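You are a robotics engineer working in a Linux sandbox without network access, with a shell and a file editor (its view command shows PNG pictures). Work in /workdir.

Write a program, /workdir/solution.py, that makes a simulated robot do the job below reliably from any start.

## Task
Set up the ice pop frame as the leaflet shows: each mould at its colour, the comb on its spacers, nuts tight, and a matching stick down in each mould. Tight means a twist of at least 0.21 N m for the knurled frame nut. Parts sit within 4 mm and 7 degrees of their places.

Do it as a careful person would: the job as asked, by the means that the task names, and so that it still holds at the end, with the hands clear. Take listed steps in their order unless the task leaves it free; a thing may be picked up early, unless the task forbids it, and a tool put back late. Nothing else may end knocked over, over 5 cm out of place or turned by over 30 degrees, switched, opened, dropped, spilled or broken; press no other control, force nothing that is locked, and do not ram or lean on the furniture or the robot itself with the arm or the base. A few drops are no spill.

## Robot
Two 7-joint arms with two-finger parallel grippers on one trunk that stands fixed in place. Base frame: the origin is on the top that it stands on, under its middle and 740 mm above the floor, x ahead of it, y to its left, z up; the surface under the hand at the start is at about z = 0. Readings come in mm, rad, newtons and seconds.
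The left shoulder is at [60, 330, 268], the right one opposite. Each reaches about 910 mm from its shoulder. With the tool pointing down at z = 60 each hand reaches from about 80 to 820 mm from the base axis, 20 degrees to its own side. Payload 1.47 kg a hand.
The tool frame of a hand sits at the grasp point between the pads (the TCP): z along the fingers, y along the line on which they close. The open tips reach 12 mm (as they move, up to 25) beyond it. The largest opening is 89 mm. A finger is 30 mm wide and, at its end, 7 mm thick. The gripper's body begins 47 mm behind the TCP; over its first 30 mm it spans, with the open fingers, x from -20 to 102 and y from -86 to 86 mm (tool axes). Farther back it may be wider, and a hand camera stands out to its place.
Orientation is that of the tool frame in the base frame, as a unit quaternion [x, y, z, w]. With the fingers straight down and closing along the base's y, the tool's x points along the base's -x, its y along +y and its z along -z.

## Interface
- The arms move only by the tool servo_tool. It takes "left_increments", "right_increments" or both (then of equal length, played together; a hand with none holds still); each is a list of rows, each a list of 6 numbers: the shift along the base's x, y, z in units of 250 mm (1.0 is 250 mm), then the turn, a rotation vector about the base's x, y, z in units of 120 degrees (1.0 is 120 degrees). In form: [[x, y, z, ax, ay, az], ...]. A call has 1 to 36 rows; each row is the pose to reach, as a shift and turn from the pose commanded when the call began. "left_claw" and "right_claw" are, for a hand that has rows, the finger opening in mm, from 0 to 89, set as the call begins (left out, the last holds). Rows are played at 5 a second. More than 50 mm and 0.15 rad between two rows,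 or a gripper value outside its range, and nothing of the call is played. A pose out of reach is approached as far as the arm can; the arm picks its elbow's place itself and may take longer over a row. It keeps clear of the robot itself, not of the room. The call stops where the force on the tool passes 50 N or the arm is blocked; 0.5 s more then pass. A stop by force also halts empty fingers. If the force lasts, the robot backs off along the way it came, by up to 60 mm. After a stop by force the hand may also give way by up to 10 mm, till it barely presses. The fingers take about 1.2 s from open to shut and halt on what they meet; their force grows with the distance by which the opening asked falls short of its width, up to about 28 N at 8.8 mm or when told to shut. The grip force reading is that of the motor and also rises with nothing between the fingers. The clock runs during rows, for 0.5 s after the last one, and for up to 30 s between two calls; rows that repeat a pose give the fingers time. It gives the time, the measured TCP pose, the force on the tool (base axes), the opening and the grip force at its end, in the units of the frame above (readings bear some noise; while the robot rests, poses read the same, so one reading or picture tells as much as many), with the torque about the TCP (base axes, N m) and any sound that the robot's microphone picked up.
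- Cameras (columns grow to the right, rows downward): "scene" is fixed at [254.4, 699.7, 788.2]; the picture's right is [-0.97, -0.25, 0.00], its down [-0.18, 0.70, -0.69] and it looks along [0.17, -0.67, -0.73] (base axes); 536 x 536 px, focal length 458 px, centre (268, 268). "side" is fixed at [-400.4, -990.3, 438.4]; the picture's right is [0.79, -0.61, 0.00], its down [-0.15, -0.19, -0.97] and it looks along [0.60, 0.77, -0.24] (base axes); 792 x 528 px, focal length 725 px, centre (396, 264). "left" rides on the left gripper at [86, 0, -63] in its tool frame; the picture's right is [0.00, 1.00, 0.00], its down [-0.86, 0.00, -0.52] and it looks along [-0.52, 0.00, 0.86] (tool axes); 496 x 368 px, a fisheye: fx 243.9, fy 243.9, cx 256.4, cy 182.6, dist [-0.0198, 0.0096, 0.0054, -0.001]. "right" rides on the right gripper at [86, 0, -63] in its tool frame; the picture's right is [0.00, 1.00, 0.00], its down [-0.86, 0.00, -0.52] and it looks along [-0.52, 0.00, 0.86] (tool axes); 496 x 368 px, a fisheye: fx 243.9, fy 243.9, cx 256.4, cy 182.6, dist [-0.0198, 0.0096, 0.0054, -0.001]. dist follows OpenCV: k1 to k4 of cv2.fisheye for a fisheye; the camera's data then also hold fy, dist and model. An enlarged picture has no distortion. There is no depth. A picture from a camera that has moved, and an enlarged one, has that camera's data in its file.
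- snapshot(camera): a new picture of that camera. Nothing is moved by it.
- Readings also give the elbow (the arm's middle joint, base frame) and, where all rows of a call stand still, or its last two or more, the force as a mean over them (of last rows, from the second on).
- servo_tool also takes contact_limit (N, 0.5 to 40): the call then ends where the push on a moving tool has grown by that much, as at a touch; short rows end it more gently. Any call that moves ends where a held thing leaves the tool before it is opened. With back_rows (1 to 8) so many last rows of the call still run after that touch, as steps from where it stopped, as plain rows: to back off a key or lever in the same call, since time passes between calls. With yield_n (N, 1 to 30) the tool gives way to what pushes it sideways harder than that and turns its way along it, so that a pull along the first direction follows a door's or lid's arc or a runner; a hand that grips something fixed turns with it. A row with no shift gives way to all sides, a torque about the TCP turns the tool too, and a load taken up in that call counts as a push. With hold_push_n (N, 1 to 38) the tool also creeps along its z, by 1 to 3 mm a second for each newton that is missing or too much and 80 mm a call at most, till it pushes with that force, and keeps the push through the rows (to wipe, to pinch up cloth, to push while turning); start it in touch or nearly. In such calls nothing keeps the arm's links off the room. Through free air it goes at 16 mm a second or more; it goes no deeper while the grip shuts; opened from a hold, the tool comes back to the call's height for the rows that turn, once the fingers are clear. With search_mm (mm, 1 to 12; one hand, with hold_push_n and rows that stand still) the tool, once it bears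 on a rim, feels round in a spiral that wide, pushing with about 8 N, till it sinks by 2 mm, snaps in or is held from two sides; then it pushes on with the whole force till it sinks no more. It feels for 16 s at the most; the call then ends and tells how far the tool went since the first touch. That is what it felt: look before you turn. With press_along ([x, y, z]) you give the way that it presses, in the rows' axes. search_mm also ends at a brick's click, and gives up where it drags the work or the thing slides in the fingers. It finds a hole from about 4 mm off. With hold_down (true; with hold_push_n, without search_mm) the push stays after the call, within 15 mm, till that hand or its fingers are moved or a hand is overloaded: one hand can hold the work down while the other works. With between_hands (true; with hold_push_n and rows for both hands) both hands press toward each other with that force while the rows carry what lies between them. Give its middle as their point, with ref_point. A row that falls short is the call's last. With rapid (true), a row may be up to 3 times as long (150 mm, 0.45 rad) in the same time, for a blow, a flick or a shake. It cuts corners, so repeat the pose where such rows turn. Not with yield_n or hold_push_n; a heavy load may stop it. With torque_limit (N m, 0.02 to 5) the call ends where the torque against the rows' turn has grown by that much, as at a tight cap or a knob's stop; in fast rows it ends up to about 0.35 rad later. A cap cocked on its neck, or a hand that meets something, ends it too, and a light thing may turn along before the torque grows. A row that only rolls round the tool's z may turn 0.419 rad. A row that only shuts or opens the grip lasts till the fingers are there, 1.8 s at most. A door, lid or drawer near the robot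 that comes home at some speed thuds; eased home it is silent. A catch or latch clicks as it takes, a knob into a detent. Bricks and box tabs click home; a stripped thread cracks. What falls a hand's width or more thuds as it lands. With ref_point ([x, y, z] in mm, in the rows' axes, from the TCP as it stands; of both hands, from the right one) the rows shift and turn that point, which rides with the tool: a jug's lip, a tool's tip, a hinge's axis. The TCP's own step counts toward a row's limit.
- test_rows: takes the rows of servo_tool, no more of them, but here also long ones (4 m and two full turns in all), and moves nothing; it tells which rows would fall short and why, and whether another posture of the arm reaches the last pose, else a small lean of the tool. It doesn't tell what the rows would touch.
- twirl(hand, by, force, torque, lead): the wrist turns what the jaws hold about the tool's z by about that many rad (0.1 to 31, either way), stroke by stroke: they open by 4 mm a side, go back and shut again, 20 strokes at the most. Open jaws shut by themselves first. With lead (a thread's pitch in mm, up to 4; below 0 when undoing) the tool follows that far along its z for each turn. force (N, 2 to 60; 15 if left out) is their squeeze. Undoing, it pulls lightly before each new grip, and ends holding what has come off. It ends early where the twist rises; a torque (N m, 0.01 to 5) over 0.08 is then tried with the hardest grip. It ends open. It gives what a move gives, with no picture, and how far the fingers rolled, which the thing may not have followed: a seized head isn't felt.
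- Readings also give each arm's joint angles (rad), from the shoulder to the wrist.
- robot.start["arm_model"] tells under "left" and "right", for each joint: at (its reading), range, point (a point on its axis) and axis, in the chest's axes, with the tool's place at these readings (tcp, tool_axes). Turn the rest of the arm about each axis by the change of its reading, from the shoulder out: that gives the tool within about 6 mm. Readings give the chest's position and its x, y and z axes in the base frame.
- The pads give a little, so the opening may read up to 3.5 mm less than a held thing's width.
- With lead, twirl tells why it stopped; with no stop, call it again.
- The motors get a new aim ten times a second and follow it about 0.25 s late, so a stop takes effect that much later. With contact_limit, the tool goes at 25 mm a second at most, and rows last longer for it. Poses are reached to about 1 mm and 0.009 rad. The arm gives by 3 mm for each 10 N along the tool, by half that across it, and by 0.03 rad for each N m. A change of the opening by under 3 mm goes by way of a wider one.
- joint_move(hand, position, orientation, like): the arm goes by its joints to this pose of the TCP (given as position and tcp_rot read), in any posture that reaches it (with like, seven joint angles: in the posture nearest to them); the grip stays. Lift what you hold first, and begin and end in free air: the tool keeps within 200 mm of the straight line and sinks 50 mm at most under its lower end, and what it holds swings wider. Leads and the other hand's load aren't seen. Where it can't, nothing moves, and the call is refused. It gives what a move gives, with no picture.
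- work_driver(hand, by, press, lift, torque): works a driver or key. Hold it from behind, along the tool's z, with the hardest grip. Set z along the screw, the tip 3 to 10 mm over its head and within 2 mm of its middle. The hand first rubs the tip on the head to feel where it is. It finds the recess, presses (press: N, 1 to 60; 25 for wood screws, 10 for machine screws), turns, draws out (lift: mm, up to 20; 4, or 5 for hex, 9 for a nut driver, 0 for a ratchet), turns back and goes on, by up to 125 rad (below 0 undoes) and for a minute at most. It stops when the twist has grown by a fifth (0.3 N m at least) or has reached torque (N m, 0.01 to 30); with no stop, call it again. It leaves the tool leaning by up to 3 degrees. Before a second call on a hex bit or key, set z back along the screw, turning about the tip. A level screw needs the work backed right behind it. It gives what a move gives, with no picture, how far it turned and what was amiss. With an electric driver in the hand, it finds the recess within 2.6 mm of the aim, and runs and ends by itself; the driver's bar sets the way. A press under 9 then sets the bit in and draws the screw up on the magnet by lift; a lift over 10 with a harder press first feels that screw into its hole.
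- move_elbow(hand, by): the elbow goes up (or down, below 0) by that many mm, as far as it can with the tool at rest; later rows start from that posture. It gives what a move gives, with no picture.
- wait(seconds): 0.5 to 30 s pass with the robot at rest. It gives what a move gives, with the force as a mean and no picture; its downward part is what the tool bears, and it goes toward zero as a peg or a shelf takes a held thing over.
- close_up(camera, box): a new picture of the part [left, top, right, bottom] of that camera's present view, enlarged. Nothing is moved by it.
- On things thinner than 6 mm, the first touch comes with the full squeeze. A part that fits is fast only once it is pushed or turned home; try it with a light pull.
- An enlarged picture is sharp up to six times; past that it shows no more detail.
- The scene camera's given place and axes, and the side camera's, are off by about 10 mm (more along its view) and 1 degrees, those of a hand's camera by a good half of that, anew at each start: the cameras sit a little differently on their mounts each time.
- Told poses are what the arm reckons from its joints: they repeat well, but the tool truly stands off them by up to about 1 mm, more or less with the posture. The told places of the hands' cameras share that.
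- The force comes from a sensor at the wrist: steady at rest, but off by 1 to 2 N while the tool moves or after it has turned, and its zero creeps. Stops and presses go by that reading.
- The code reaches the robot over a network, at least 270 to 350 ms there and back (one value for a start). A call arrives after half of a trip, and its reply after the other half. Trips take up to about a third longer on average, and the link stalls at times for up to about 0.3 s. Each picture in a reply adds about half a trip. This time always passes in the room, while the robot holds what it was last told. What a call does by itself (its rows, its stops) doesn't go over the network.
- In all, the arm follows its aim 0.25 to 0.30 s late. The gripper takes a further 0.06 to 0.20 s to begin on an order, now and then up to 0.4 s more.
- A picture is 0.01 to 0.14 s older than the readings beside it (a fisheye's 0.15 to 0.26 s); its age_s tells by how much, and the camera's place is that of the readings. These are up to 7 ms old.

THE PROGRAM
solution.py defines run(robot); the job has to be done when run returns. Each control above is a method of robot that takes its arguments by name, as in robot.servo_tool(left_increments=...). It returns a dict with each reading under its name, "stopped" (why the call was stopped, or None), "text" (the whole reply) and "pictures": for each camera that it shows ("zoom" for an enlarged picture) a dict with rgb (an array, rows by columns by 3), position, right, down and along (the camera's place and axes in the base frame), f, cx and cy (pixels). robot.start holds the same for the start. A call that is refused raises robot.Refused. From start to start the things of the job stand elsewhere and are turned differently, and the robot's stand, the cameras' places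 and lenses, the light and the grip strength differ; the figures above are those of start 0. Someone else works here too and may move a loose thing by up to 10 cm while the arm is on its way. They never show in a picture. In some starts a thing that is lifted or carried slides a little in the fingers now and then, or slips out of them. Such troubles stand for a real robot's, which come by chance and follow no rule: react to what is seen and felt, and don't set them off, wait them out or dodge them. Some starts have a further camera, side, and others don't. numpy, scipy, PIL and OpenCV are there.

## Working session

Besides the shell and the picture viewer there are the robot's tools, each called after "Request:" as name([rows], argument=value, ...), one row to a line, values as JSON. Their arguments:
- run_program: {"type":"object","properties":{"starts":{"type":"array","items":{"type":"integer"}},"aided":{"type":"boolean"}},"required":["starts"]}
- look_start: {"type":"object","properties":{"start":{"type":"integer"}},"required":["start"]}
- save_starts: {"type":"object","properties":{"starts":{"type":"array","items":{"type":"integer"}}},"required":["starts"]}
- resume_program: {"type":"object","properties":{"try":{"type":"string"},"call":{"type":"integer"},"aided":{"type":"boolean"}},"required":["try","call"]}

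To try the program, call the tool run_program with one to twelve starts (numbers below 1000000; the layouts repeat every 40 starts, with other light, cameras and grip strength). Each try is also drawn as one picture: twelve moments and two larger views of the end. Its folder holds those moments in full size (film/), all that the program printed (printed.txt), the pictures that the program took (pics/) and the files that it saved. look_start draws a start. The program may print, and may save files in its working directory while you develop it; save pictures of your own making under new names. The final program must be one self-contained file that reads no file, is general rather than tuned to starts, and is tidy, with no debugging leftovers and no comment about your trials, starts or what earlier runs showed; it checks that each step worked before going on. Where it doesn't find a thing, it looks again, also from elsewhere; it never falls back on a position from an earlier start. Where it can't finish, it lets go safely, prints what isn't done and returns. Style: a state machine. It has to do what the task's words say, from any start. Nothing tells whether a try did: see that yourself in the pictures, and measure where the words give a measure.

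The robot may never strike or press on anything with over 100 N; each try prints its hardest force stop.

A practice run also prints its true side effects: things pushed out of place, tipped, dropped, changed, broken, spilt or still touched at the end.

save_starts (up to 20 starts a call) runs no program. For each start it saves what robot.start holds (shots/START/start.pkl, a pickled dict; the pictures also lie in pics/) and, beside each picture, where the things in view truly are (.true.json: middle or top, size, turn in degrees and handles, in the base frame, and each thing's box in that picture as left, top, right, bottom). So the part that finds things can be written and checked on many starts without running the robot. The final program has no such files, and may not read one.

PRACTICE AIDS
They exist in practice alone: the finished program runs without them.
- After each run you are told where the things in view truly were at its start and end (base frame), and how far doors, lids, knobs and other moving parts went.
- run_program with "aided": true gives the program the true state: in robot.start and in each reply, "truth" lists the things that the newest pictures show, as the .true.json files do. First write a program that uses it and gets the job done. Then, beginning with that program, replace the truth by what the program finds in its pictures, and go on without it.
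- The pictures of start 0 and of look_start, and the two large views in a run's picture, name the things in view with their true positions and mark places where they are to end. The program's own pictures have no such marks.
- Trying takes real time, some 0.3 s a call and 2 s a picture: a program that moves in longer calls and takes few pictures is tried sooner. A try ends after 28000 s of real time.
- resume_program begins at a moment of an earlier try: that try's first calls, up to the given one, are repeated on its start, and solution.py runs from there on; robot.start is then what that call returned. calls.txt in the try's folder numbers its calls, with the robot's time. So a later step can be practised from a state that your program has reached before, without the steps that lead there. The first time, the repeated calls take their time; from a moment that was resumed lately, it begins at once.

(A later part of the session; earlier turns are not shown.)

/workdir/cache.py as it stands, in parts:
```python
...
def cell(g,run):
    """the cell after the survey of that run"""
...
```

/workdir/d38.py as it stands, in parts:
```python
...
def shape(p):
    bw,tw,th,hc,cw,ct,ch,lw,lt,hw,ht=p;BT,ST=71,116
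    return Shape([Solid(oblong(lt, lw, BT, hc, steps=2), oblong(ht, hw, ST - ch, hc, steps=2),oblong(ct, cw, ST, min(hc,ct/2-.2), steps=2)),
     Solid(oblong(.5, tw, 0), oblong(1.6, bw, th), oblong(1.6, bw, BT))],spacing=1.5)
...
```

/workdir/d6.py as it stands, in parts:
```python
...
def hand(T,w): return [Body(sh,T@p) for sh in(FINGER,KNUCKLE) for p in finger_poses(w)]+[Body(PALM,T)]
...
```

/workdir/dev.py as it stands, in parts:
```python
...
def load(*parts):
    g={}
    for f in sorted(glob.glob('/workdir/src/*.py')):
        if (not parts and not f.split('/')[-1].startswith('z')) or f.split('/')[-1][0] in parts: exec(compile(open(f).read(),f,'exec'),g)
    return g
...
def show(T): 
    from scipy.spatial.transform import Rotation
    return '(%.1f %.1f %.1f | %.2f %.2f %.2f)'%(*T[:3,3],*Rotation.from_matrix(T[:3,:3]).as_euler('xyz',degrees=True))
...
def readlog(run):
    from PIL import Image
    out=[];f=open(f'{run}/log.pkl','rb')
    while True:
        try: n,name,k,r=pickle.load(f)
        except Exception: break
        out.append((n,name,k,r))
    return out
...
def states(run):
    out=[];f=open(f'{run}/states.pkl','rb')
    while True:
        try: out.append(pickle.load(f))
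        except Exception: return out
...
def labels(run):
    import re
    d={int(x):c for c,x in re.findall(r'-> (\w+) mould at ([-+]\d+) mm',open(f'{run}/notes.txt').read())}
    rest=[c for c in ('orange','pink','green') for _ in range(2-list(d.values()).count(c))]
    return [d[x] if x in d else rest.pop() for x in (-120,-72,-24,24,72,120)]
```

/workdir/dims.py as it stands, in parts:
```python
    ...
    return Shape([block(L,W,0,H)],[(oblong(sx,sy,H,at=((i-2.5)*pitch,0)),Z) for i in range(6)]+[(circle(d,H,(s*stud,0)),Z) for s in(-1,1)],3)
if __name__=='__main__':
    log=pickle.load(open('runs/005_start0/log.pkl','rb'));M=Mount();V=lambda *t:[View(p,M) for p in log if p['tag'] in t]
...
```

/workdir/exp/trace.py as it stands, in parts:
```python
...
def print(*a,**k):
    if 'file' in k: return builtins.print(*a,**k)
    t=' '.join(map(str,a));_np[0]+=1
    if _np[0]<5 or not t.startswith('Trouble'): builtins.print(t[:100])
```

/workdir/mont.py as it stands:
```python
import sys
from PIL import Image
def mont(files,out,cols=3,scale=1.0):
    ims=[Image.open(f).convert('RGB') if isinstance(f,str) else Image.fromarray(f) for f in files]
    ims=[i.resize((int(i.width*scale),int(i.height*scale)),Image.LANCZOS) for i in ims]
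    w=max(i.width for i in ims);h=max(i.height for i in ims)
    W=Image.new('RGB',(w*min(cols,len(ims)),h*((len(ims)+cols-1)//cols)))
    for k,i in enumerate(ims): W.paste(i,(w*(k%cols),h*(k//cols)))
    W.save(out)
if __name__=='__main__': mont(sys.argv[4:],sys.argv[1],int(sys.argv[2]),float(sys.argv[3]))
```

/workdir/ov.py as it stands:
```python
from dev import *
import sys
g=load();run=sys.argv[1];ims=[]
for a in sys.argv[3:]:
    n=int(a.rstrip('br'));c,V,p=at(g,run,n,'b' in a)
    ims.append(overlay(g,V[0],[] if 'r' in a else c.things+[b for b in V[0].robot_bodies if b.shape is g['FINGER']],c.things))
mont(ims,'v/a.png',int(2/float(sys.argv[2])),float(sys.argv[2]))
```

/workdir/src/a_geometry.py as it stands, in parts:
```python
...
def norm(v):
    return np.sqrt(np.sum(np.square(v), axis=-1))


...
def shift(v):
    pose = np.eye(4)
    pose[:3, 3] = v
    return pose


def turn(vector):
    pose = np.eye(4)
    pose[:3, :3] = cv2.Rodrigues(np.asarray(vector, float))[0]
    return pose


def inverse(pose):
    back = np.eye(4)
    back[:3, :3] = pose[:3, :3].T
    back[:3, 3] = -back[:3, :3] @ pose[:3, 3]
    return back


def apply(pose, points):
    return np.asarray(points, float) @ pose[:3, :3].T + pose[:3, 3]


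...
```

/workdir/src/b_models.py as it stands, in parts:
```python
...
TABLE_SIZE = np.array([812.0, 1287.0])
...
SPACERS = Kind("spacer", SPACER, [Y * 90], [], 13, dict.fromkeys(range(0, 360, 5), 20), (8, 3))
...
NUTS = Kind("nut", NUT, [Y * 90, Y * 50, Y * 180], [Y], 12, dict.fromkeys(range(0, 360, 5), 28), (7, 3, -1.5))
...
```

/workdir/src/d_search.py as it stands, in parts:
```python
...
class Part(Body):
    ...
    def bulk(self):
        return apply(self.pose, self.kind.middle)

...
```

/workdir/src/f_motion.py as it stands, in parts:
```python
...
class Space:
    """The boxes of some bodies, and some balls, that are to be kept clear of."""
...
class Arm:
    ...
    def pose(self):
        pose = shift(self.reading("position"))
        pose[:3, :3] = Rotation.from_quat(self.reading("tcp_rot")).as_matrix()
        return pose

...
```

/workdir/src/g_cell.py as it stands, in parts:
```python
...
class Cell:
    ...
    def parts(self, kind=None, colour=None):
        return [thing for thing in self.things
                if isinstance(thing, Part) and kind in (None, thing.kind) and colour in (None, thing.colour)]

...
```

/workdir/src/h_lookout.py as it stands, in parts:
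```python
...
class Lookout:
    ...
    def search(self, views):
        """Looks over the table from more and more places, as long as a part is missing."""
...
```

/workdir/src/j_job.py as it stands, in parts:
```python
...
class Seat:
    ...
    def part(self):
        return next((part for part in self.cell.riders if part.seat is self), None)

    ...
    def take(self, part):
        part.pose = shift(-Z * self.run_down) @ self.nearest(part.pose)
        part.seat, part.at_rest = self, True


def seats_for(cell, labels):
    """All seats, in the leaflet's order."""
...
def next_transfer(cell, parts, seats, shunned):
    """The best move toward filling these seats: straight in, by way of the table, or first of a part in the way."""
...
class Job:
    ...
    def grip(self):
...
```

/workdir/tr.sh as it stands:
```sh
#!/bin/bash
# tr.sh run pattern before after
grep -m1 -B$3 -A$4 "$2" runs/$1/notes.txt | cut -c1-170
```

```bash
cd /workdir && python3 lg.py runs/031_start88 274 292 | cut -c1-150; python3 - <<'E'
from dev import *
for st in states('runs/031_start88'):
    if st[0] in (270,291,300,308) or st[1]=='survey': print(st[0],st[1],[show(p) for n,c,p,r,s in st[2] if n=='NUT'])
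E
cat src/h_lookout.py
```

```text
274 test_rows left 
275 628.1 servo_tool left {} rows 23 err [-0.1  0.1 -0.2] [ 0.  -0.3  0. ] pos [70.8, -196.3, 70.7] F [-0.2, 0.0, 0.3] M [0.02, -0.03, 0.0] g 42.0 0.1
276 test_rows left 
277 close_up left 
278 631.5 wait right {'seconds': 1.5}  pos [142.9, -800.4, 276.8] F [-0.3, 0.2, -0.4] M [-0.02, -0.08, -0.03] g 42.0 0.0 
279 634.4 servo_tool left {'contact_limit': 10} rows 2 err [-0.3 -0.1 -0.8] [ 0.2 -0.  -0. ] pos [75.8, -180.5, 117.4] F [-0.2, -0.1, 0.1] M [0.04, -0
280 test_rows right 
281 639.9 servo_tool right {} rows 19 err [-0.1  0.6 -0.9] [-0.1  0.2  0.1] pos [-214.3, -804.8, 386.2] F [-0.4, 0.1, -1.1] M [0.0, -0.11, -0.04] g 42
282 642.2 joint_move right {}  pos [-213.7, -805.5, 387.5] F [-0.3, 0.0, -0.6] M [0.01, -0.09, -0.04] g 42.0 0.1 
283 test_rows left 
284 648.1 servo_tool left {} rows 23 err [0.8 0.5 0. ] [0.2 0.  0. ] pos [156.5, -200.7, 293.3] F [-0.1, -0.5, 0.1] M [0.07, -0.02, 0.03] g 42.0 0.0 
285 close_up left 
286 test_rows left 
287 651.9 servo_tool left {} rows 9 err [-0.5  0.1 -0.1] [-0.2  0.3  0.1] pos [28.7, -127.2, 293.2] F [-0.3, -1.3, 0.5] M [0.19, -0.08, -0.07] g 42.0 
288 close_up left 
289 test_rows left 
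290 655.0 servo_tool left {} rows 5 err [-0.4 -0.5  0.8] [ 0.  -0.5 -0.2] pos [131.8, -141.0, 294.1] F [-0.9, -1.5, 0.6] M [0.19, -0.16, -0.08] g 42.0
291 close_up left 
292 test_rows left 
55 survey ['(227.0 308.1 0.0 | 0.00 0.00 162.10)', '(64.1 -217.5 0.0 | -0.00 -0.00 -118.29)']
270 check ['(289.1 144.8 113.4 | -0.00 -0.00 -171.55)', '(64.1 -217.5 0.0 | -0.00 -0.00 -118.29)']
270 choose ['(289.1 144.8 113.4 | -0.00 -0.00 -171.55)', '(64.1 -217.5 0.0 | -0.00 -0.00 -118.29)']
291 recover ['(288.6 143.9 113.6 | -0.00 -0.00 -171.62)', '(3.8 -279.0 0.0 | -0.00 -0.00 -0.90)']
300 recover ['(288.2 143.2 113.8 | -0.00 -0.00 -171.65)', '(3.5 -279.4 0.0 | -0.00 -0.00 -73.47)']
308 recover ['(288.2 143.4 113.7 | -0.00 -0.00 -171.60)', '(4.1 -279.3 0.0 | -0.00 -0.00 -75.26)']


# ---------------------------------------------------------------- looking

SEEN = 0.55


class Lookout:
    """Keeps the cell's knowledge of the things up to date."""

    def __init__(self, cell):
        self.cell = cell

    def look(self, points, far, views, arms=None, pitches=(28,), width=None):
        """Adds the most telling new view of these points to the views."""
        arm = self.cell.go_to_see(points, far, views, arms, pitches)
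        views.append(arm.picture(np.mean(points, axis=0), width) if width else arm.picture())
        views[-1].robot_bodies += [Body(arm.load.shape, arm.load.pose) for arm in self.cell.arms if arm.load]

    def first_looks(self):
        """Lifts each hand where it is and tips its camera down, to find the table and with it the wall."""
        cell, views = self.cell, []
        balls = np.vstack([arm.balls(arm.linkage.told) for arm in cell.arms] + [STAND_BALLS[:3]])
        for arm in sorted(cell.arms, key=lambda arm: -arm.pose[2, 3]):
            goal = arm.pose @ about(Z * -200, Y * (25 * DEG - np.arcsin(arm.pose[2, 0])))
            goal[2, 3] = 400
            arm.move(between(arm.pose, goal))
            views.append(arm.picture(slope=1.4))
        fixed = [View(picture, Mount(), (), balls) for name, picture in cell.robot.start["pictures"].items()
                 if name not in HANDS]
        cell.table = find_table(views + fixed, [arm.linkage.shoulder for arm in cell.arms])
        return views

    def survey(self):
        """Finds how the cameras sit on the hands, and every thing on the table. Returns the labels' colours."""
        cell, frame = self.cell, None
        views = [] if cell.table else self.first_looks()
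        for count in (9, 11, 13, 15):
            while len(views) < count:
                self.look(cell.table_points(), 470, views)
            for arm in cell.arms:
                shift_mount(arm.mount, views)
            if comb := find_part(views, COMBS, "blue", Ground(cell.table.pose, TABLE_SIZE, 5.0), [], 0):
                fit(views, [Freedom(comb, ON_TABLE)], [], (12, 8, 5, 3), True, self.mount_freedoms(0.1))
                if frame := find_fixture(views, FRAME, cell.table, [comb]):
                    break
        else:
            raise Trouble("the frame or the comb wasn't found")
        cell.frame, cell.things = frame, [frame, comb]
        self.calibrate(views, (4, 3, 2, 2))
        comb.refit(views, cell.things)
        self.find_missing(views)
        near = self.near_views()
        views += near
        self.calibrate(views, (6, 4))
        labels = self.read_labels(views)
        self.calibrate(views, (4, 3, 2, 2))
        if any(support([view for view in near if view.mount is one.mount], frame, cell.things)[0] < SEEN for one in near):
            raise Trouble("the frame isn't where it was")
        for thing in cell.things:
            fit(views, [thing.freedom() if isinstance(thing, Part) else Freedom(thing, ON_TABLE)], cell.things, (3, 2))
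        self.search(views)
        return labels

    def near_views(self):
        """Views of the frame from near by, with each camera and from several sides."""
        near, points = [], apply(self.cell.frame.pose, [[x, 0, PLATE_TOP] for x in SLOTS])
        for arm in self.cell.arms:
            own = []
            with contextlib.suppress(NoWay):
                for pitches in ((0,), (25, -15), (0,)):
                    self.look(points, 230, own, [arm], pitches)
            near += own
        return near

    def mount_freedoms(self, spread):
        """Lets each camera turn about its hand's TCP, and shift by about so many mm."""
        return [Freedom(arm.mount, (spread, spread, 2 * spread, 0.7, 0.7, 0.7), shift(inverse(CAMERA)[:3, 3]))
                for arm in self.cell.arms]

    def calibrate(self, views, reaches):
        """Fits both camera mounts closely, to views of the frame, the comb and their own fingers."""
        cell = self.cell
        free = [Freedom(body, ON_TABLE) for body in [cell.frame] + cell.parts(COMBS)]
        free += [Freedom(finger, (0.2, 0.2, 0.2, 0, 0, 0)) for view in views[-6:] for finger in view.fingers]
        fit(views, free, cell.things, reaches, mounts=self.mount_freedoms(1.5))

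    def read_labels(self, views):
        """Turns the known frame so that its labels are on its -y side, and returns their colours."""
        frame = self.cell.frame
        patch = np.array([[x, -47, z] for x in np.linspace(-17, 17, 6) for z in (58, 62, 72, 76)])
        for _ in range(6):
            readings = []
            for pose in (frame.pose, frame.pose @ turn(Z * np.pi)):
                votes = np.zeros((len(SLOTS), len(COLOURS)))
                for view, (k, x) in itertools.product(views, enumerate(SLOTS)):
                    points = apply(pose, patch + X * x)
                    if unit(view.eye - points[0]) @ pose[:3, 1] < -0.2:
                        shown = view.shows(points, [thing for thing in self.cell.things if thing is not frame])
                        columns, rows = np.int32(np.rint(view.project(points[shown]))).T
                        votes[k] += np.bincount(view.colours[rows, columns], minlength=len(COLOURS))
                readings.append((votes[:, [COLOURS.index(colour) for colour in FLAVOURS]], pose))
            votes, frame.pose = max(readings, key=lambda reading: reading[0].sum())
            labels = [FLAVOURS[k] for k in votes.argmax(1)]
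            if sorted(labels) == sorted(2 * FLAVOURS) and np.all(votes.max(1) > 8 + 0.6 * votes.sum(1)):
                return labels
            sides = [[x, y, 66] for x in SLOTS for y in (-49, 49)]
            self.look(apply(frame.pose, sides), 300, views, pitches=(-15,))
        raise Trouble("the frame's labels can't be read")

    def missing(self):
        shapes = [thing.shape for thing in self.cell.things]
        return ([shape for shape in FIXTURES if shape not in shapes],
                [(kind, colour) for kind, colour, count in PARTS for _ in range(count - len(self.cell.parts(kind, colour)))])

    def find_missing(self, views):
        """Adds to the known things whichever of the missing ones these views show."""
        cell = self.cell
        fixtures, parts = self.missing()
        for shape in fixtures:
            cell.things += filter(None, [find_fixture(views, shape, cell.table, cell.things)])
        ground = Ground(cell.table.pose, TABLE_SIZE, 5.0)
        for kind, colour in parts:
            cell.things += filter(None, [self.find(views, kind, colour, ground)])

    def find(self, views, kind, colour, ground):
        """A part of this kind and colour that wasn't known, in a seat or else over this ground, or None."""
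        things = self.cell.things
        for seat in self.cell.seats:
            part = Part(kind, colour, seat.pose)
            if seat.holds(part) and not any(map(seat.holds, self.cell.parts())):
                if part.refit(views, things) > 0.7 and colour_share(views, part, things) > 0.7 and seat.holds(part):
                    return part
        return find_part(views, kind, colour, ground, things)

    def search(self, views):
        """Looks over the table from more and more places, as long as a part is missing."""
        for far in (400, 330, 330, 330, 280):
            self.find_missing(views)
            if not self.missing()[1]:
                return
            for _ in range(3):
                self.look(self.cell.table_points(), far, views)
        self.find_missing(views)

    def rescan(self, point):
        """Looks anew around a point, forgets what is no longer where it was, and finds it again."""
        cell, views = self.cell, []
        for _ in range(3):
            self.look(circle(200, 20, point[:2], 6).tolist() + [[*point[:2], 20]], 370, views)
        self.follow_frame(views)
        cell.things = [thing for thing in cell.things if thing is cell.frame or not self.doubts(views, thing)]
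        self.search(views)

    def study(self, part):
        """Finds from near by how a part lies, or that it isn't there."""
        cell, views = self.cell, []
        size = 130 + 2 * part.shape.radius
        for pitches in ((28, 0), (0,), (0, -15)):
            self.look([part.bulk], 150 + size / 2, views, pitches=pitches, width=size)
        self.fit_frame(views)
        cell.things.remove(part)
        ground = Ground(flat(*part.bulk[:2], 0), (size, size), 3.0)
        found = self.find(views, part.kind, part.colour, ground)
        if found:
            found.studied = True
            cell.things.append(found)

    def doubts(self, views, thing, within=2.5):
        """Whether these views should show a good deal of a thing, and don't."""
        others = self.cell.things
        share, tried = support(views, thing, others, within)
        if tried < 0.12 * len(thing.shape.points):
            return False
        return share < 0.5 or (thing.colour not in (None, "white") and colour_share(views, thing, others) < 0.35)

    def check_around(self, view, point):
        """Makes sure that the things near a point are where they were."""
        things = self.cell.things
        for thing in things:
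            if norm(thing.middle - point) < thing.shape.radius + 70 and self.doubts([view], thing, within=4):
                raise Trouble(f"something has changed around {np.round(thing.middle)}")

    def fit_frame(self, views, span=8.0):
        """Fits the frame, with what sits in it. Returns whether these views bear it out."""
        cell, frame = self.cell, self.cell.frame
        group = [frame] + cell.riders
        before, start = [thing.pose for thing in group], frame.pose
        for reach in (0, span):
            frame.pose = shift(-Z * start[2, 3]) @ start
            if reach:
                slide(views, frame, cell.things, reach)
            for rider in group[1:]:
                rider.pose = frame.pose @ inverse(start) @ rider.pose
            fit(views, [Freedom(frame, (4, 4, 0.3, 0, 0, 2), riders=group[1:])], cell.things, (6, 3, 2))
            shares, counts = np.array([support(views, thing, cell.things, within=0.8) for thing in group]).T
            if shares @ counts >= SEEN * counts.sum():
                return True
            for thing, pose in zip(group, before):
                thing.pose = pose
        return False

    def follow_frame(self, views):
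        """Finds the frame again if it has been moved, and takes what sits in it along."""
        cell, frame = self.cell, self.cell.frame
        for _ in range(4):
            if self.fit_frame(views):
                return
            for _ in range(2):
                self.look(apply(frame.pose, oblong(450, 200, 40)), 420, views)
            found = find_fixture(views, FRAME, cell.table, [], least_share=0.3)
            if found:
                half_turn = turn(Z * np.pi * (found.pose[:3, 0] @ frame.pose[:3, 0] < 0))
                change = found.pose @ half_turn @ inverse(frame.pose)
                for thing in [frame] + cell.riders:
                    thing.pose = change @ thing.pose
        raise Trouble("the frame wasn't found again")

    def fit_load(self, arm, views, roll=0.3):
        """Finds how the load sits between the fingers, where it may have slid along the pads and turned on them.

        Its distance from the camera shows least, so that is left as it was unless the picture speaks against it.
        """
        part, others, start = arm.load, self.cell.things, arm.load.pose
        pads = arm.pose @ shift(Z * (tip_reach(arm.opening) - 7))
        sight = pads @ turn(Y * -46 * DEG)
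        guesses = [(0, 0, 0.1, 0, 0.12), (0, 0, 2, 0, 0.04)]
        for skew in (0, 5) if part.kind is MOULDS else (0,):
            guesses += [(angle, 16, 2, skew, -skew / 60) for angle in (0, 7, -7, 15, -15, 25, -25)]
        results = []
        for angle, span, freedom, skew, bonus in guesses:
            part.pose = about(pads[:3, 3], pads[:3, 1] * angle * DEG) @ start
            spread = 3, 0.5, freedom, roll + skew, 0.3 + 2 * freedom, 0.3 + skew
            if span:
                slide(views, part, others, span, (pads[:3, 0], pads[:3, 2]))
            fit(views, [Freedom(part, spread, sight)], others, (10 + 2 * skew, 6 + skew, 3 + skew // 2, 2, 2))
            results.append((support(views, part, others, 0.4, evenly=True)[0] + bonus, part.pose))
            if len(results) > 1 and max(share for share, _ in results) > 0.88 - 0.03 * skew:
                break
        share, pose = max(results, key=lambda pair: pair[0])
        part.pose = pose if share > 0.5 else start
        arm.load_in_tool = inverse(arm.pose) @ part.pose
        return share > 0.5
```

```bash
cd /workdir && python3 ov.py runs/031_start88 0.5 277b 285 288 291
```

```text
(no output)
```

View /workdir/v/a.png

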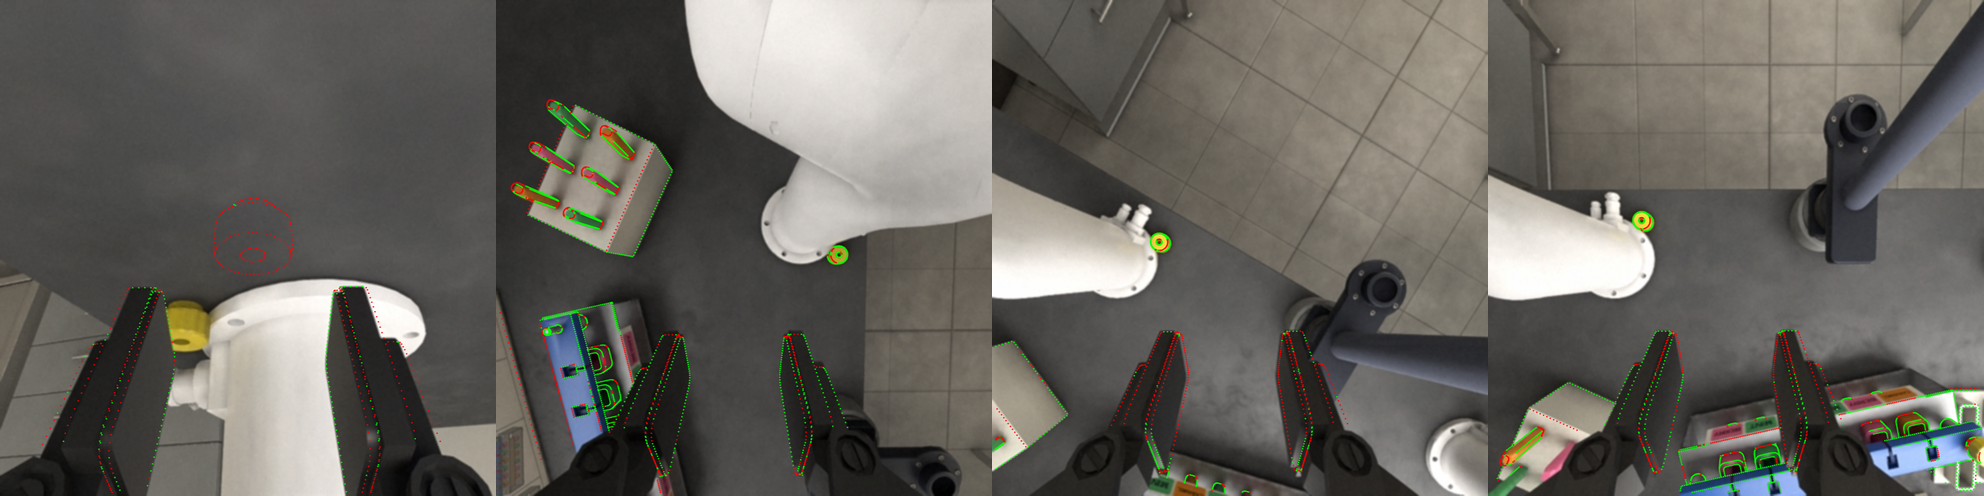

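```bash
cd /workdir; cat exp/col.py | head -50; cat src/g_cell.py
```

```text
import re
def run(robot):
    c=Cell(Logged(robot));L,R=c.arms;out=[]
    def probe(a,bearing,z,lean,yaw,far=170,step=3.2):
        o=turn(Z*bearing*DEG)[:3,0];base=R.linkage.shoulder*[1,1,0]+Z*z
        rot=turn(np.cross(Z,o)*lean*DEG)@pointing_down((bearing+yaw)*DEG)
        poses=[shift(base+o*(far+40)+Z*120)@rot]+[shift(base+o*(far-step*k))@rot for k in range(35)]
        t=c.call('test_rows',**a.rows(poses))['text'];m=re.search(r'\(row (\d+): ([^;]*);',t)
        out.append((a.hand,a.opening,bearing,z,lean,yaw,m and int(m[1]),m and m[2],m and poses[int(m[1])-1],t))
    q=np.array([-1.2,0.0,0,1.9,0,np.pi-1.9,0]);R.take_posture(q,R.linkage.forward(q)[0])
    P=shift([260,-180,300])@pointing_down(-60*DEG);L.take_posture(L.linkage.posture(P),P)
    for op in (30,70):
        L.grip_to(op)
        for b,z,lean,yaw in itertools.product((30,80),(10,25,40,60,100),(15,30,50),(0,180,-90)):
            if b==30 or lean==30: probe(L,b,z,lean,yaw)
    P=shift([300,200,350])@pointing_down(-60*DEG);L.take_posture(L.linkage.posture(P),P)
    R.grip_to(30)
    for z,lean,yaw in itertools.product((10,25,40,60,100),(30,45,60),(10,170)): probe(R,-60,z,lean,yaw,200,4)
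    pickle.dump(out,open('col.pkl','wb'))


# ---------------------------------------------------------------- the robot and what it knows of the room

class Cell:
    """The robot, and the things that it has found."""

    def __init__(self, robot):
        self.robot = robot
        self.readings = dict(robot.start)
        self.arms = [Arm(self, hand) for hand in HANDS]
        self.trunk = [Body(STAND, np.eye(4))] + [Body(COLUMN, flat(*arm.linkage.shoulder[:2], 0)) for arm in self.arms]
        self.trunk_balls = np.vstack([STAND_BALLS] + [arm.linkage.column() for arm in self.arms])
        self.table = self.frame = None
        self.things, self.seats = [], []

    def call(self, name, **arguments):
        try:
            reply = getattr(self.robot, name)(**arguments)
        except self.robot.Refused as refusal:
            raise Trouble(f"{name} was refused: {refusal}") from None
        self.readings.update(reply)
        for arm in self.arms:
            if arm.load:
                arm.load.pose = arm.pose @ arm.load_in_tool
        return reply

    def space(self, *left_out, balls=NO_BALLS):
        bodies = [body for body in self.things + self.trunk + [self.table] if body and body not in left_out]
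        return Space(bodies, np.vstack([self.trunk_balls, balls]) + [0, 0, 0, 12])

    def parts(self, kind=None, colour=None):
        return [thing for thing in self.things
                if isinstance(thing, Part) and kind in (None, thing.kind) and colour in (None, thing.colour)]

    @property
    def riders(self):
        """The parts that sit in the frame."""
        return [part for part in self.parts() if part.seat]

    def table_points(self):
        steps = [np.linspace(-side / 2 + 50, side / 2 - 50, int(side / 70)) for side in TABLE_SIZE]
        points = apply(self.table.pose, [[x, y, 15] for x, y in itertools.product(*steps)])
        return points[distance.cdist(points, [arm.linkage.shoulder for arm in self.arms]).min(1) < 850]

    def go_to_see(self, points, far, earlier=(), arms=None, pitches=(28,)):
        """Takes a camera to where it adds most to the earlier views of these points. Returns its arm."""
        points, options = np.array(points, float), []
        sights = [(unit(view.eye - points), view.holds(view.project(points)), view.shows(points, self.things), view)
                  for view in earlier]
        aims = points[::max(1, len(points) // 25)]
        for arm, aim, yaw, pitch in itertools.product(arms or self.arms, aims, np.arange(0, 360, 30) * DEG, pitches):
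            camera = pointing_down(yaw, pitch * DEG) @ CAMERA
            camera[:3, 3] = aim - far * camera[:3, 2]
            local = apply(inverse(camera), points)
            worth = 1.0 * np.all(np.abs(local[:, :2] / local[:, 2:] + [0, 0.3]) < [0.9, 0.55], axis=1)
            for ray, in_field, shown, view in sights:
                alike = np.exp(12 * (np.sum(unit(camera[:3, 3] - points) * ray, axis=1) - 1))
                worth *= (1 - 0.45 * shown) * (1 - 0.7 * alike * in_field)
                if view.mount is arm.mount:
                    worth *= 1 - 0.2 * max(0, view.told[:3, 0] @ camera[:3, 0]) ** 2
            tool = camera @ inverse(CAMERA)
            effort = arm.effort(tool)
            crowded = ball_gaps(move_balls(tool, PALM_BALLS), arm.other.linkage.balls(arm.other.joints)).min() < 120
            options.append((worth.sum() / (7 + effort + 3 * crowded), arm, tool))
        space = self.space(*[arm.load for arm in self.arms])
        for _, arm, tool in sorted(options, key=lambda option: -option[0]):
            joints = arm.linkage.posture(tool)
            if joints is not None and arm.gap(space, joints, arm.carried_balls()) > 25:
                with contextlib.suppress(NoWay):
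                    arm.travel(tool)
                    return arm
        raise NoWay("no camera can get a view of it")
```

```bash
cd /workdir && for r in runs/02[2-5]* runs/031*; do grep -H "isn't where it was$\|has changed\|between the fingers" $r/notes.txt | grep -v "was put" | head -2 | cut -c1-130; done
```

```text
runs/022_start42/notes.txt:176   311 TROUBLE approach the white spacer isn't where it was
runs/022_start43/notes.txt: 97   226 TROUBLE approach the orange mould isn't where it was
runs/022_start43/notes.txt:249   511 TROUBLE approach the orange mould isn't where it was
runs/022_start72/notes.txt:359   704 TROUBLE approach the yellow nut isn't where it was
runs/025_start48/notes.txt:178   311 TROUBLE approach the white spacer isn't where it was
runs/025_start64/notes.txt:288   611 TROUBLE approach the yellow nut isn't where it was
runs/025_start66/notes.txt:402   943 TROUBLE approach the orange stick isn't where it was
runs/025_start66/notes.txt:480  1069 TROUBLE approach the orange stick isn't where it was
runs/025_start68/notes.txt:228   381 TROUBLE approach the yellow nut isn't where it was
runs/031_start100/notes.txt:224   385 TROUBLE approach the yellow nut isn't where it was
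runs/031_start106/notes.txt:274   597 TROUBLE approach the yellow nut isn't where it was
runs/031_start75/notes.txt:278   611 TROUBLE grip the yellow nut isn't between the fingers
runs/031_start88/notes.txt:277   628 TROUBLE approach the yellow nut isn't where it was
```

```bash
cd /workdir && cat > d42.py <<'E'
# what was moved by someone: d42.py RUN...
from dev import *
import sys,re
for run in sys.argv[1:]:
    for l in open(run+'/notes.txt'):
        if re.search("TROUBLE (approach|grip)",l):
            n=int(l.split()[0]);S=states(run);a=[s for s in S if s[0]<n][-1];b=[s for s in S if s[0]>n]
            if not b: continue
            b=b[0];out=[]
            for name,col,p,_,_ in a[2]:
                same=[q for n2,c2,q,_,_ in b[2] if (n2,c2)==(name,col)]
                if not same: out.append(name+' gone');continue
                q=min(same,key=lambda q:np.linalg.norm((q-p)[:3,3]));d=np.linalg.norm((q-p)[:3,3])
                if d>4: out.append('%s %s -> %s %.0f'%(name,np.int32(p[:3,3]),np.int32(q[:3,3]),d))
            print(run[5:],l[:60].strip(),out)
E
python3 d42.py runs/02[2-5]* runs/031*; cat cache.py; ./tr.sh 031_start75 "TROUBLE grip" 4 22
```

```text
022_start42 176   311 TROUBLE approach the white spacer isn't where it w ['SPACER [121 -42   0] -> [180 -52   0] 60']
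022_start43 97   226 TROUBLE approach the orange mould isn't where it w ['MOULD [535 471   9] -> [539 476   9] 6']
022_start43 249   511 TROUBLE approach the orange mould isn't where it w ['STICK [506 449  56] -> [ 463 -158    4] 611']
022_start43 278   554 TROUBLE approach the orange mould isn't where it w ['NUT [173 469   0] -> [172 474   0] 4']
022_start43 315   607 TROUBLE approach the orange mould isn't where it w ['MOULD [601 580   9] -> [595 577  13] 8']
022_start43 339   643 TROUBLE approach the orange mould isn't where it w ['MOULD [421 513   7] -> [420 519   7] 6']
022_start72 359   704 TROUBLE approach the yellow nut isn't where it was ['NUT [ 186 -286    0] -> [ 141 -315    0] 53']
022_start72 375   739 TROUBLE approach stopped in row 4 (left hand): the []
024_start83 124   233 TROUBLE grip servo_tool was refused: row 2 steps f []
025_start48 178   311 TROUBLE approach the white spacer isn't where it w ['SPACER [ 199 -306    0] -> [ 167 -354    0] 58']
025_start64 288   611 TROUBLE approach the yellow nut isn't where it was ['NUT [247 324   0] -> [151 336   0] 97']
025_start66 182   326 TROUBLE approach stopped in row 17 (right hand): t []
025_start66 402   943 TROUBLE approach the orange stick isn't where it w ['STICK [ 354 -110    7] -> [ 455 -213   -1] 144']
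025_start66 480  1069 TROUBLE approach the orange stick isn't where it w ['STICK [ 357 -111    8] -> [ 463 -223    6] 155']
025_start66 506  1108 TROUBLE approach the orange stick isn't where it w ['STICK [ 356 -115    8] -> [347 -97   6] 20']
025_start68 228   381 TROUBLE approach the yellow nut isn't where it was ['NUT [151 225   0] -> [217 224   0] 65']
031_start100 224   385 TROUBLE approach the yellow nut isn't where it was ['NUT [215 345   0] -> [154 423   0] 99']
031_start106 274   597 TROUBLE approach the yellow nut isn't where it was ['NUT [ 130 -249    0] -> [ 180 -238    0] 51']
031_start75 278   611 TROUBLE grip the yellow nut isn't between the fing ['NUT [  29 -179    0] -> [  0 -92   0] 93']
031_start88 277   628 TROUBLE approach the yellow nut isn't where it was ['NUT [  64 -217    0] -> [   3 -279    0] 86']
from dev import *
import os
def cell(g,run):
    """the cell after the survey of that run"""
    f=f'{run}/states.pkl'
    if not os.path.exists(f):
        globals().update(g);c,V=views_of(g,run);Lk=Lookout(c)
        F=[View(p,Mount()) for n,p in c.robot.start['pictures'].items() if n not in HANDS]
        c.table=table=find_table(V[:2]+F,[a.linkage.shoulder for a in c.arms]);G=Ground(table.pose,TABLE_SIZE,5.0)
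        comb=find_part(V,COMBS,'blue',G,[],0);M=[Freedom(a.mount,(4,4,10,.7,.7,.7),np.eye(4)) for a in c.arms]
        fit(V,[Freedom(comb,ON_TABLE)],[],(12,8,5,3),True,M)
        K=c.things=[comb];c.frame=find_fixture(V,FRAME,table,K);K.append(c.frame)
        fit(V,[Freedom(b,ON_TABLE) for b in K],K,(4,3,2,2),mounts=M);comb.refit(V,K);Lk.find_missing(V);Lk.look=lambda *a,**k:None
        try: Lk.read_labels(V)
        except Trouble: pass
        pickle.dump((V[-1].n,'survey',[(next(k for k,v in g.items() if v is b.shape),b.colour,b.pose,getattr(b,'at_rest',None),False) for b in c.things+[c.table]],[a.mount.pose for a in c.arms],None),open(f,'wb'))
    st=states(run)[0];c,V=views_of(g,run,st[0],st[0]+1);restore(g,c,st);return c
264   584 == yellow nut (29.4 -179.4 0.0|0.0 -0.0 -107.1) right w28/42 p-20 r0 cost 8.5 -> yellow nut at +170 mm cpu 1.2
273   603     refit yellow nut [0.1 -0.2 0.0|-0.0 0.0 0.0] 0.92
273   603 == yellow nut (29.5 -179.6 0.0|0.0 -0.0 -107.1) right w28/42 p-20 r0 cost 5.6 -> yellow nut at +170 mm cpu 0.8
276   605     refit yellow nut [0.1 -0.3 0.0|-0.0 0.0 -0.0] 0.85
278   611 TROUBLE grip the yellow nut isn't between the fingers
293   633     frame True [-0.8 -0.4 0.1|-0.0 -0.0 -0.1] 0.65 232
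293   633   recover cpu 0.9
293   633 == yellow nut (-0.9 -92.4 0.0|0.0 0.0 179.8) left w28/42 p-20 r0 cost 17.5 -> yellow nut at +170 mm cpu 1.0
300   645     refit yellow nut [-0.2 -0.0 0.0|0.0 0.0 0.0] 0.84
302   650   grip 27.2 [0.  0.  0.1]
309   668 REFUSED joint_move it found no way there; nothing moved
312   671 REFUSED joint_move it found no way there; nothing moved
315   674 REFUSED joint_move it found no way there; nothing moved
317   676 TROUBLE travel the left hand would fall short
317   676 TROUBLE carry the left hand would fall short
318   679   recover cpu 0.0
323   686 REFUSED joint_move it found no way there; nothing moved
326   690 REFUSED joint_move it found no way there; nothing moved
329   693 REFUSED joint_move it found no way there; nothing moved
332   696 REFUSED joint_move it found no way there; nothing moved
335   699 REFUSED joint_move it found no way there; nothing moved
338   702 REFUSED joint_move it found no way there; nothing moved
342   707     frame True [0.4 0.4 -0.1|-0.0 -0.0 0.1] 0.95 405
347   710     load [0.9 0.8 0.9|-0.1 -0.1 0.0] 0.88 294
347   710     frame True [0.2 0.3 -0.2|-0.0 0.0 -0.0] 0.77 343
348   715 stopped servo_tool stopped in row 7 (left hand): the force on the tool changed by as much as was asked; the commanded pose now lies on the row's line, as far al
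348   715   lower [-0.3 -0.2 6.2|-0.0 0.1 0.2] [-0.7  0.1  0.5] [0.   0.03 0.01]
```

```bash
cd /workdir && cat > d43.py <<'E'
# random moved nuts/spacers: d43.py N RUN...
from cache import *
import time,sys,os
g=load();globals().update(g)
def setup(run,seed):
    dice=np.random.default_rng([seed,int(run.split('start')[1])])
    c=cell(g,run);seats=c.seats=seats_for(c,labels(run))
    kind=(NUTS,NUTS,SPACERS)[seed%3]
    own=[s for s in seats if s.kind is kind]
    for s in seats[:seats.index(own[0])]:
        p=next(p for p in c.parts(s.kind,s.colour) if not p.seat);s.take(p)
    ps=c.parts(kind);p=ps[dice.integers(len(ps))];a0=p.pose;target=min(own,key=lambda s:norm(s.pose[:3,3]-p.middle));r=p.kind.widths[0]/2
    while True:
        p.pose=shift(turn(Z*dice.random()*6.28)[:3,0]*dice.uniform(50,100))@a0
        gap=Space([b for b in c.things if b is not p]).gap(np.c_[apply(p.pose,p.shape.points),0*p.shape.points[:,0]],floor=False)
        rel=min((p.pose[:2,3]-a.linkage.shoulder[:2] for a in c.arms),key=norm)
        if gap>5 and norm(rel)>62+r and not(rel[0]<0 and abs(rel[1])<30+r) and norm(p.pose[:2,3]-[-10,0])>52+r and np.all(np.abs(apply(inverse(c.table.pose),p.middle)[:2])<TABLE_SIZE/2-30): return c,p,target,rel
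def one(a):
    run,seed=a;c,p,target,rel=setup(run,seed)
    s='%s %d %s %s rel %s r%.0f:'%(run[-3:],seed,p.kind.name,np.int32(p.bulk[:2]),np.int32(rel),norm(rel))
    for k in range(5):
        t=time.time()
        try: tr=next_transfer(c,[p],[target],[])
        except Trouble as e: return s+' FAIL'
        s+=' | %s %s w%d p%d c%.0f %.0fs'%('IN' if tr.seat else type(tr.grip).__name__+('' if tr.part is p else '*'),tr.arm.hand[0],tr.grip.width,tr.grip.pitch,tr.cost,time.time()-t)
        tr.part.pose=tr.goal;tr.part.set_aside=True
        if tr.seat: return s
    return s+' LOOP'
if __name__=='__main__':
  from multiprocessing import Pool
  with Pool(2) as P:
    for o in P.imap(one,[(r,k) for r in sys.argv[2:] for k in range(int(sys.argv[1]))]): print(o,flush=True)
E
timeout 570 python3 d43.py 9 runs/031* runs/025* > /tmp/d43.txt 2>&1; wc -l /tmp/d43.txt; grep -c FAIL /tmp/d43.txt; grep "FAIL\|Press\|LOOP\|Error" /tmp/d43.txt
```

```text
216 /tmp/d43.txt
5
100 6 nut [ 156 -328] rel [95  0] r96: | Press l w89 p20 c36 37s | IN r w28 p-30 c17 1s
t71 2 spacer [ 56 253] rel [ -3 -76] r77: FAIL
t78 4 nut [ 102 -262] rel [42 67] r80: FAIL
t88 4 nut [  94 -257] rel [34 72] r80: FAIL
t57 1 nut [129 298] rel [ 69 -31] r77: FAIL
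t60 4 nut [ 156 -325] rel [96  4] r97: | Press l w89 p20 c40 32s | IN r w28 p-40 c22 2s
t68 6 nut [125 282] rel [ 65 -47] r81: FAIL
```

```bash
cd /workdir && python3 - <<'E'
from dev import *
for run,a,b in(('runs/031_start75',296,341),):
  for n,name,k,r in readlog(run):
    if a<=n<=b:
        if isinstance(r,str): print(n,name,r[:40],np.round(k.get('like',[]),2))
        elif name=='test_rows': 
            if 'short' in r['text']: print(n,name,r['text'][:300])
        elif name!='close_up': print(n,name,len(k.get('left_increments',[])),r['left_position'],np.round(r['left_joint angles'],2),r['left_elbow'],'R',r['right_position'],r['right_elbow'])
E
./tr.sh 031_start71 "TROUBLE travel" 8 8; ./tr.sh 031_start147 "TROUBLE check" 8 4;  ./tr.sh 031_start100 "TROUBLE check" 10 12
```

```text
296 joint_move 0 [333.3, 128.0, 184.3] [ 0.96 -0.41 -0.31  2.55 -0.14  0.99 -0.5 ] [33.1, 397.2, 557.1] R [-107.5, -190.4, 475.5] [167.1, -433.0, 526.0]
298 servo_tool 11 [3.1, -113.6, 70.7] [1.49 0.4  0.18 1.97 0.02 1.11 0.26] [63.9, 168.0, 518.1] R [-107.3, -190.5, 475.7] [167.1, -433.0, 526.0]
301 servo_tool 4 [0.0, -98.4, 29.0] [1.49 0.44 0.19 2.05 0.02 0.99 0.26] [63.9, 156.9, 509.9] R [-107.3, -190.5, 475.7] [167.1, -433.0, 526.0]
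302 servo_tool 1 [-0.1, -98.4, 29.1] [1.49 0.44 0.19 2.05 0.02 0.99 0.26] [63.9, 156.9, 509.9] R [-107.3, -190.5, 475.7] [167.1, -433.0, 526.0]
304 servo_tool 5 [0.1, -98.4, 98.7] [1.47 0.31 0.21 2.02 0.04 1.16 0.26] [63.0, 192.1, 532.0] R [-107.3, -190.5, 475.7] [167.1, -433.0, 526.0]
306 servo_tool 0 [0.2, -98.3, 98.5] [1.47 0.31 0.21 2.02 0.04 1.16 0.26] [63.1, 191.0, 530.9] R [355.2, -522.2, 571.2] [79.1, -459.1, 535.9]
308 servo_tool 0 [0.2, -98.2, 98.5] [1.47 0.31 0.21 2.02 0.04 1.16 0.26] [63.0, 192.0, 530.8] R [-195.4, -774.4, 451.0] [-141.1, -476.0, 432.1]
309 joint_move it found no way there; nothing moved [-2.09  0.26  0.    1.07 -0.    1.82 -1.62]
310 move_elbow 0 [0.2, -98.3, 98.5] [1.47 0.31 0.21 2.02 0.04 1.16 0.26] [63.2, 190.9, 531.1] R [-195.9, -774.3, 449.7] [-142.0, -476.0, 431.1]
311 servo_tool 0 [0.2, -98.2, 98.5] [1.47 0.31 0.21 2.02 0.04 1.16 0.26] [63.2, 190.9, 531.1] R [-206.2, -792.7, 420.0] [-152.0, -480.1, 414.0]
312 joint_move it found no way there; nothing moved [-2.09  0.28  0.    1.13 -0.    1.73 -1.62]
313 move_elbow 0 [0.2, -98.2, 98.5] [1.47 0.31 0.21 2.02 0.04 1.16 0.26] [63.2, 190.9, 531.1] R [-206.4, -792.6, 419.8] [-152.0, -480.1, 414.0]
314 servo_tool 0 [0.2, -98.2, 98.5] [1.47 0.31 0.21 2.02 0.04 1.16 0.26] [62.8, 191.9, 532.0] R [-214.3, -805.2, 387.0] [-164.1, -487.1, 386.1]
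315 joint_move it found no way there; nothing moved [-2.09  0.3   0.    1.2   0.    1.64 -1.62]
316 move_elbow 0 [0.2, -98.2, 98.5] [1.47 0.31 0.21 2.02 0.04 1.16 0.26] [63.1, 192.0, 531.0] R [-214.4, -805.2, 387.1] [-164.1, -485.8, 386.9]
317 test_rows left hand would fall short: row 2, 3, 4, 5, 6, 7, 8, 9, 10, 11, 12, 13, 14, 15, 16, 17, 18, 19, 20, 21, 22, 23 (row 2: the arm would meet the other arm; short by 14.0 mm and 0.0 rad; another posture of the arm reaches the last pose)
318 wait 0 [0.2, -98.2, 98.5] [1.47 0.31 0.21 2.02 0.04 1.16 0.26] [63.1, 192.0, 531.0] R [-214.4, -805.2, 387.1] [-164.1, -485.8, 386.9]
320 servo_tool 2 [0.2, -98.2, 98.5] [1.47 0.31 0.21 2.02 0.04 1.16 0.26] [63.1, 192.0, 531.0] R [-214.4, -805.1, 387.1] [-164.1, -485.8, 386.9]
322 servo_tool 0 [0.1, -98.2, 98.5] [1.47 0.31 0.21 2.02 0.04 1.16 0.26] [63.1, 190.9, 530.9] R [-271.1, -707.0, 510.0] [-124.9, -486.0, 441.0]
323 joint_move it found no way there; nothing moved [-2.13  0.2  -0.08  0.99 -0.18  1.84 -1.02]
324 move_elbow 0 [0.1, -98.2, 98.5] [1.47 0.31 0.21 2.02 0.04 1.16 0.26] [63.1, 190.9, 530.9] R [-271.7, -707.0, 508.8] [-129.0, -465.0, 454.1]
325 servo_tool 0 [-0.0, -98.2, 98.5] [1.47 0.31 0.21 2.02 0.04 1.16 0.26] [63.1, 190.9, 530.9] R [-301.2, -702.8, 479.1] [-147.2, -466.0, 433.0]
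326 joint_move it found no way there; nothing moved [-2.24  0.26 -0.05  0.99 -0.12  1.82 -1.02]
327 move_elbow 0 [0.2, -98.2, 98.5] [1.47 0.31 0.21 2.02 0.04 1.16 0.26] [63.1, 190.9, 530.9] R [-300.9, -703.2, 480.1] [-147.2, -466.0, 433.0]
328 servo_tool 0 [0.1, -98.2, 98.5] [1.47 0.31 0.21 2.02 0.04 1.16 0.26] [63.1, 190.9, 530.9] R [-330.1, -695.0, 450.6] [-163.2, -468.2, 407.9]
329 joint_move it found no way there; nothing moved [-2.34  0.31 -0.03  1.   -0.06  1.8  -1.01]
330 move_elbow 0 [0.2, -98.2, 98.5] [1.47 0.31 0.21 2.02 0.04 1.16 0.26] [63.1, 190.9, 530.9] R [-330.4, -694.8, 450.5] [-163.2, -468.2, 407.9]
331 servo_tool 0 [0.3, -98.2, 98.5] [1.47 0.31 0.21 2.02 0.04 1.16 0.26] [63.1, 190.9, 530.9] R [-360.5, -682.5, 421.8] [-175.1, -469.9, 385.0]
332 joint_move it found no way there; nothing moved [-2.44  0.36  0.    1.    0.    1.78 -1.01]
333 move_elbow 0 [0.1, -98.2, 98.5] [1.47 0.31 0.21 2.02 0.04 1.16 0.26] [63.1, 190.9, 530.9] R [-360.3, -683.0, 422.3] [-175.0, -471.1, 385.0]
334 servo_tool 0 [0.1, -98.2, 98.5] [1.47 0.31 0.21 2.02 0.04 1.16 0.26] [63.1, 190.9, 530.9] R [-360.3, -683.0, 422.3] [-175.0, -471.1, 385.0]
335 joint_move it found no way there; nothing moved [-2.44  0.36  0.    1.    0.    1.78 -1.01]
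336 move_elbow 0 [0.1, -98.2, 98.5] [1.47 0.31 0.21 2.02 0.04 1.16 0.26] [63.1, 190.9, 530.9] R [-360.3, -683.0, 422.3] [-175.0, -471.1, 385.0]
337 servo_tool 0 [0.2, -98.2, 98.5] [1.47 0.31 0.21 2.02 0.04 1.16 0.26] [63.1, 190.9, 530.9] R [-360.2, -683.0, 385.9] [-187.1, -478.8, 340.9]
338 joint_move it found no way there; nothing moved [-2.44  0.3   0.    1.2   0.    1.64 -1.01]
339 move_elbow 0 [0.2, -98.2, 98.5] [1.47 0.31 0.21 2.02 0.04 1.16 0.26] [63.1, 190.9, 530.9] R [-359.9, -683.1, 386.6] [-187.2, -478.9, 341.8]
341 servo_tool 9 [299.4, -91.1, 300.1] [ 0.82  0.02  0.24  1.81 -0.01  1.31 -1.03] [90.1, 280.1, 560.1] R [-359.9, -683.1, 386.7] [-187.2, -478.9, 341.8]
181   311     load [-0.5 -0.5 1.5|-0.0 -0.8 -0.1] 0.82 584
181   311     frame True [-0.5 -0.8 -0.3|0.0 -0.0 0.1] 0.95 304
182   318   lower [0.6 0.3 0.1|-0.1 -0.1 0.0] [0.4 0.3 2. ] [-0.01  0.02  0.  ]
185   320     frame True [-0.1 -0.3 -0.2|0.0 0.0 -0.0] 0.98 170
185   320     refit green mould [-0.3 -0.3 0.1|-0.3 0.2 -0.1] 1.02
185   320 == white spacer (68.9 -137.5 0.0|-0.0 0.0 -102.6) left w20/34 p0 r0 cost 2.3 -> white spacer at +170 mm cpu 0.7
190   326     refit white spacer [0.7 -0.1 0.0|-0.0 -0.0 -0.0] 0.85
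192   331   grip 19.2 [0.  0.4 0.3]
199   342 TROUBLE travel the left hand would fall short
199   342 TROUBLE carry the left hand would fall short
200   344   recover cpu 0.0
207   353     frame True [1.5 0.6 0.7|0.0 -0.0 0.1] 0.95 427
212   355     load [0.4 0.4 0.4|0.0 0.1 0.0] 0.80 236
212   355     frame True [-1.1 -0.5 -0.3|0.0 0.0 -0.1] 0.94 212
213   361   lower [0.4 0.6 -0.5|0.1 0.1 0.3] [0.2 3.4 2.9] [-0.02  0.    0.  ]
216   364     frame True [-0.6 -0.2 -0.2|0.0 0.0 0.0] 0.98 177
216   364     refit white spacer [-0.8 0.3 1.2|-0.3 0.1 -0.0] 0.95
412  1036 == pink stick (357.9 -364.3 4.0|0.0 0.0 114.8) right w16/30 p0 r0 cost 1.6 -> pink stick at -72 mm cpu 0.0
416  1039     refit pink stick [1.7 1.2 -0.0|0.0 0.0 -0.0] 0.82
418  1046   grip 16.0 [0.  0.  0.3]
426  1057     load [0.3 -0.1 0.3|-0.1 -0.3 0.0] 0.84 488
426  1057     frame True [-0.5 -1.8 -0.5|-0.0 0.0 -0.1] 0.98 144
427  1064   lower [0.6 0.3 0.2|-0.0 -0.3 -0.2] [0.5 0.1 0.2] [ 0.   -0.01  0.  ]
430  1067     frame True [0.3 0.3 -1.0|-0.0 0.0 -0.1] 1.00 128
430  1067     refit pink stick [0.6 -2.5 2.0|-0.5 -0.2 -0.9] 0.78
430  1067 TROUBLE check the pink stick isn't where it was put
441  1085     frame True [-0.9 -0.3 0.8|-0.0 0.0 0.0] 0.97 1069
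441  1085   recover cpu 1.0
441  1085 == green stick (283.0 -345.8 4.0|0.0 0.0 114.8) right w16/30 p0 r0 cost 1.8 -> green stick at -24 mm cpu 0.0
445  1090     refit green stick [0.4 -1.0 0.0|0.0 0.0 0.0] 0.88
278   611     frame True [0.3 -0.4 -0.5|-0.0 -0.0 0.1] 0.97 90
278   611     refit yellow nut [0.5 -0.9 1.3|-0.2 0.2 0.4] 0.93
278   611 == yellow nut (139.6 -270.1 0.0|-0.0 -0.0 -87.6) left w89/89 p-4 r-6 cost 35.2 -> (123.5 -218.6 0.0|-0.0 -0.0 -87.6) cpu 30.0
287   661     refit yellow nut [-0.3 0.4 0.0|-0.0 0.0 0.0] 0.80
288   665   grip 88.7 [ 0.1 -0.3  0.9]
305   694     frame True [0.0 0.0 0.6|0.0 0.0 0.0] 0.00 0
305   694 == yellow nut (138.2 -269.6 0.0|-0.0 -0.0 -24.2) left w89/89 p-4 r-6 cost 35.1 -> (119.1 -219.1 0.0|-0.0 -0.0 -24.2) cpu 31.2
305   694     detour 48 cpu 0.1
311   736     refit yellow nut [-0.5 -0.4 0.0|-0.0 0.0 0.0] 0.78
312   739   grip 88.7 [-0.1 -0.3  0.8]
315   745 TROUBLE check no camera can get a view of it
326   761     frame True [0.7 1.6 0.0|0.0 -0.0 -0.5] 0.90 206
326   761   recover cpu 0.8
326   761 == yellow nut (137.9 -269.8 0.0|-0.0 -0.0 -31.2) left w89/89 p-4 r-6 cost 37.3 -> (152.9 -217.9 0.0|-0.0 -0.0 -31.2) cpu 34.2
330   794     refit yellow nut [-0.3 -0.2 0.0|-0.0 0.0 -0.0] 0.78
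331   797   grip 88.7 [0.  0.1 1.4]
345   822     frame True [0.0 0.0 -0.0|0.0 0.0 0.0] 0.00 0
345   822 == yellow nut (140.8 -266.9 6.9|-0.0 50.0 55.2) right w28/42 p-30 r0 cost 23.6 -> yellow nut at +170 mm cpu 1.5
349   830     refit yellow nut [-0.4 -1.2 0.0|-0.0 0.0 -1.9] 0.89
351   835   grip 25.6 [ 0.2 -0.1  0.3]
358   847     load [-0.0 0.4 -0.2|0.1 1.6 -0.1] 0.89 282
358   847     frame True [-0.0 -0.9 -0.2|0.0 0.0 0.6] 0.89 151
359   851 stopped servo_tool stopped in row 6 (right hand): the force on the tool changed by as much as was asked; the commanded pose now lies on the row's line, as far a
```

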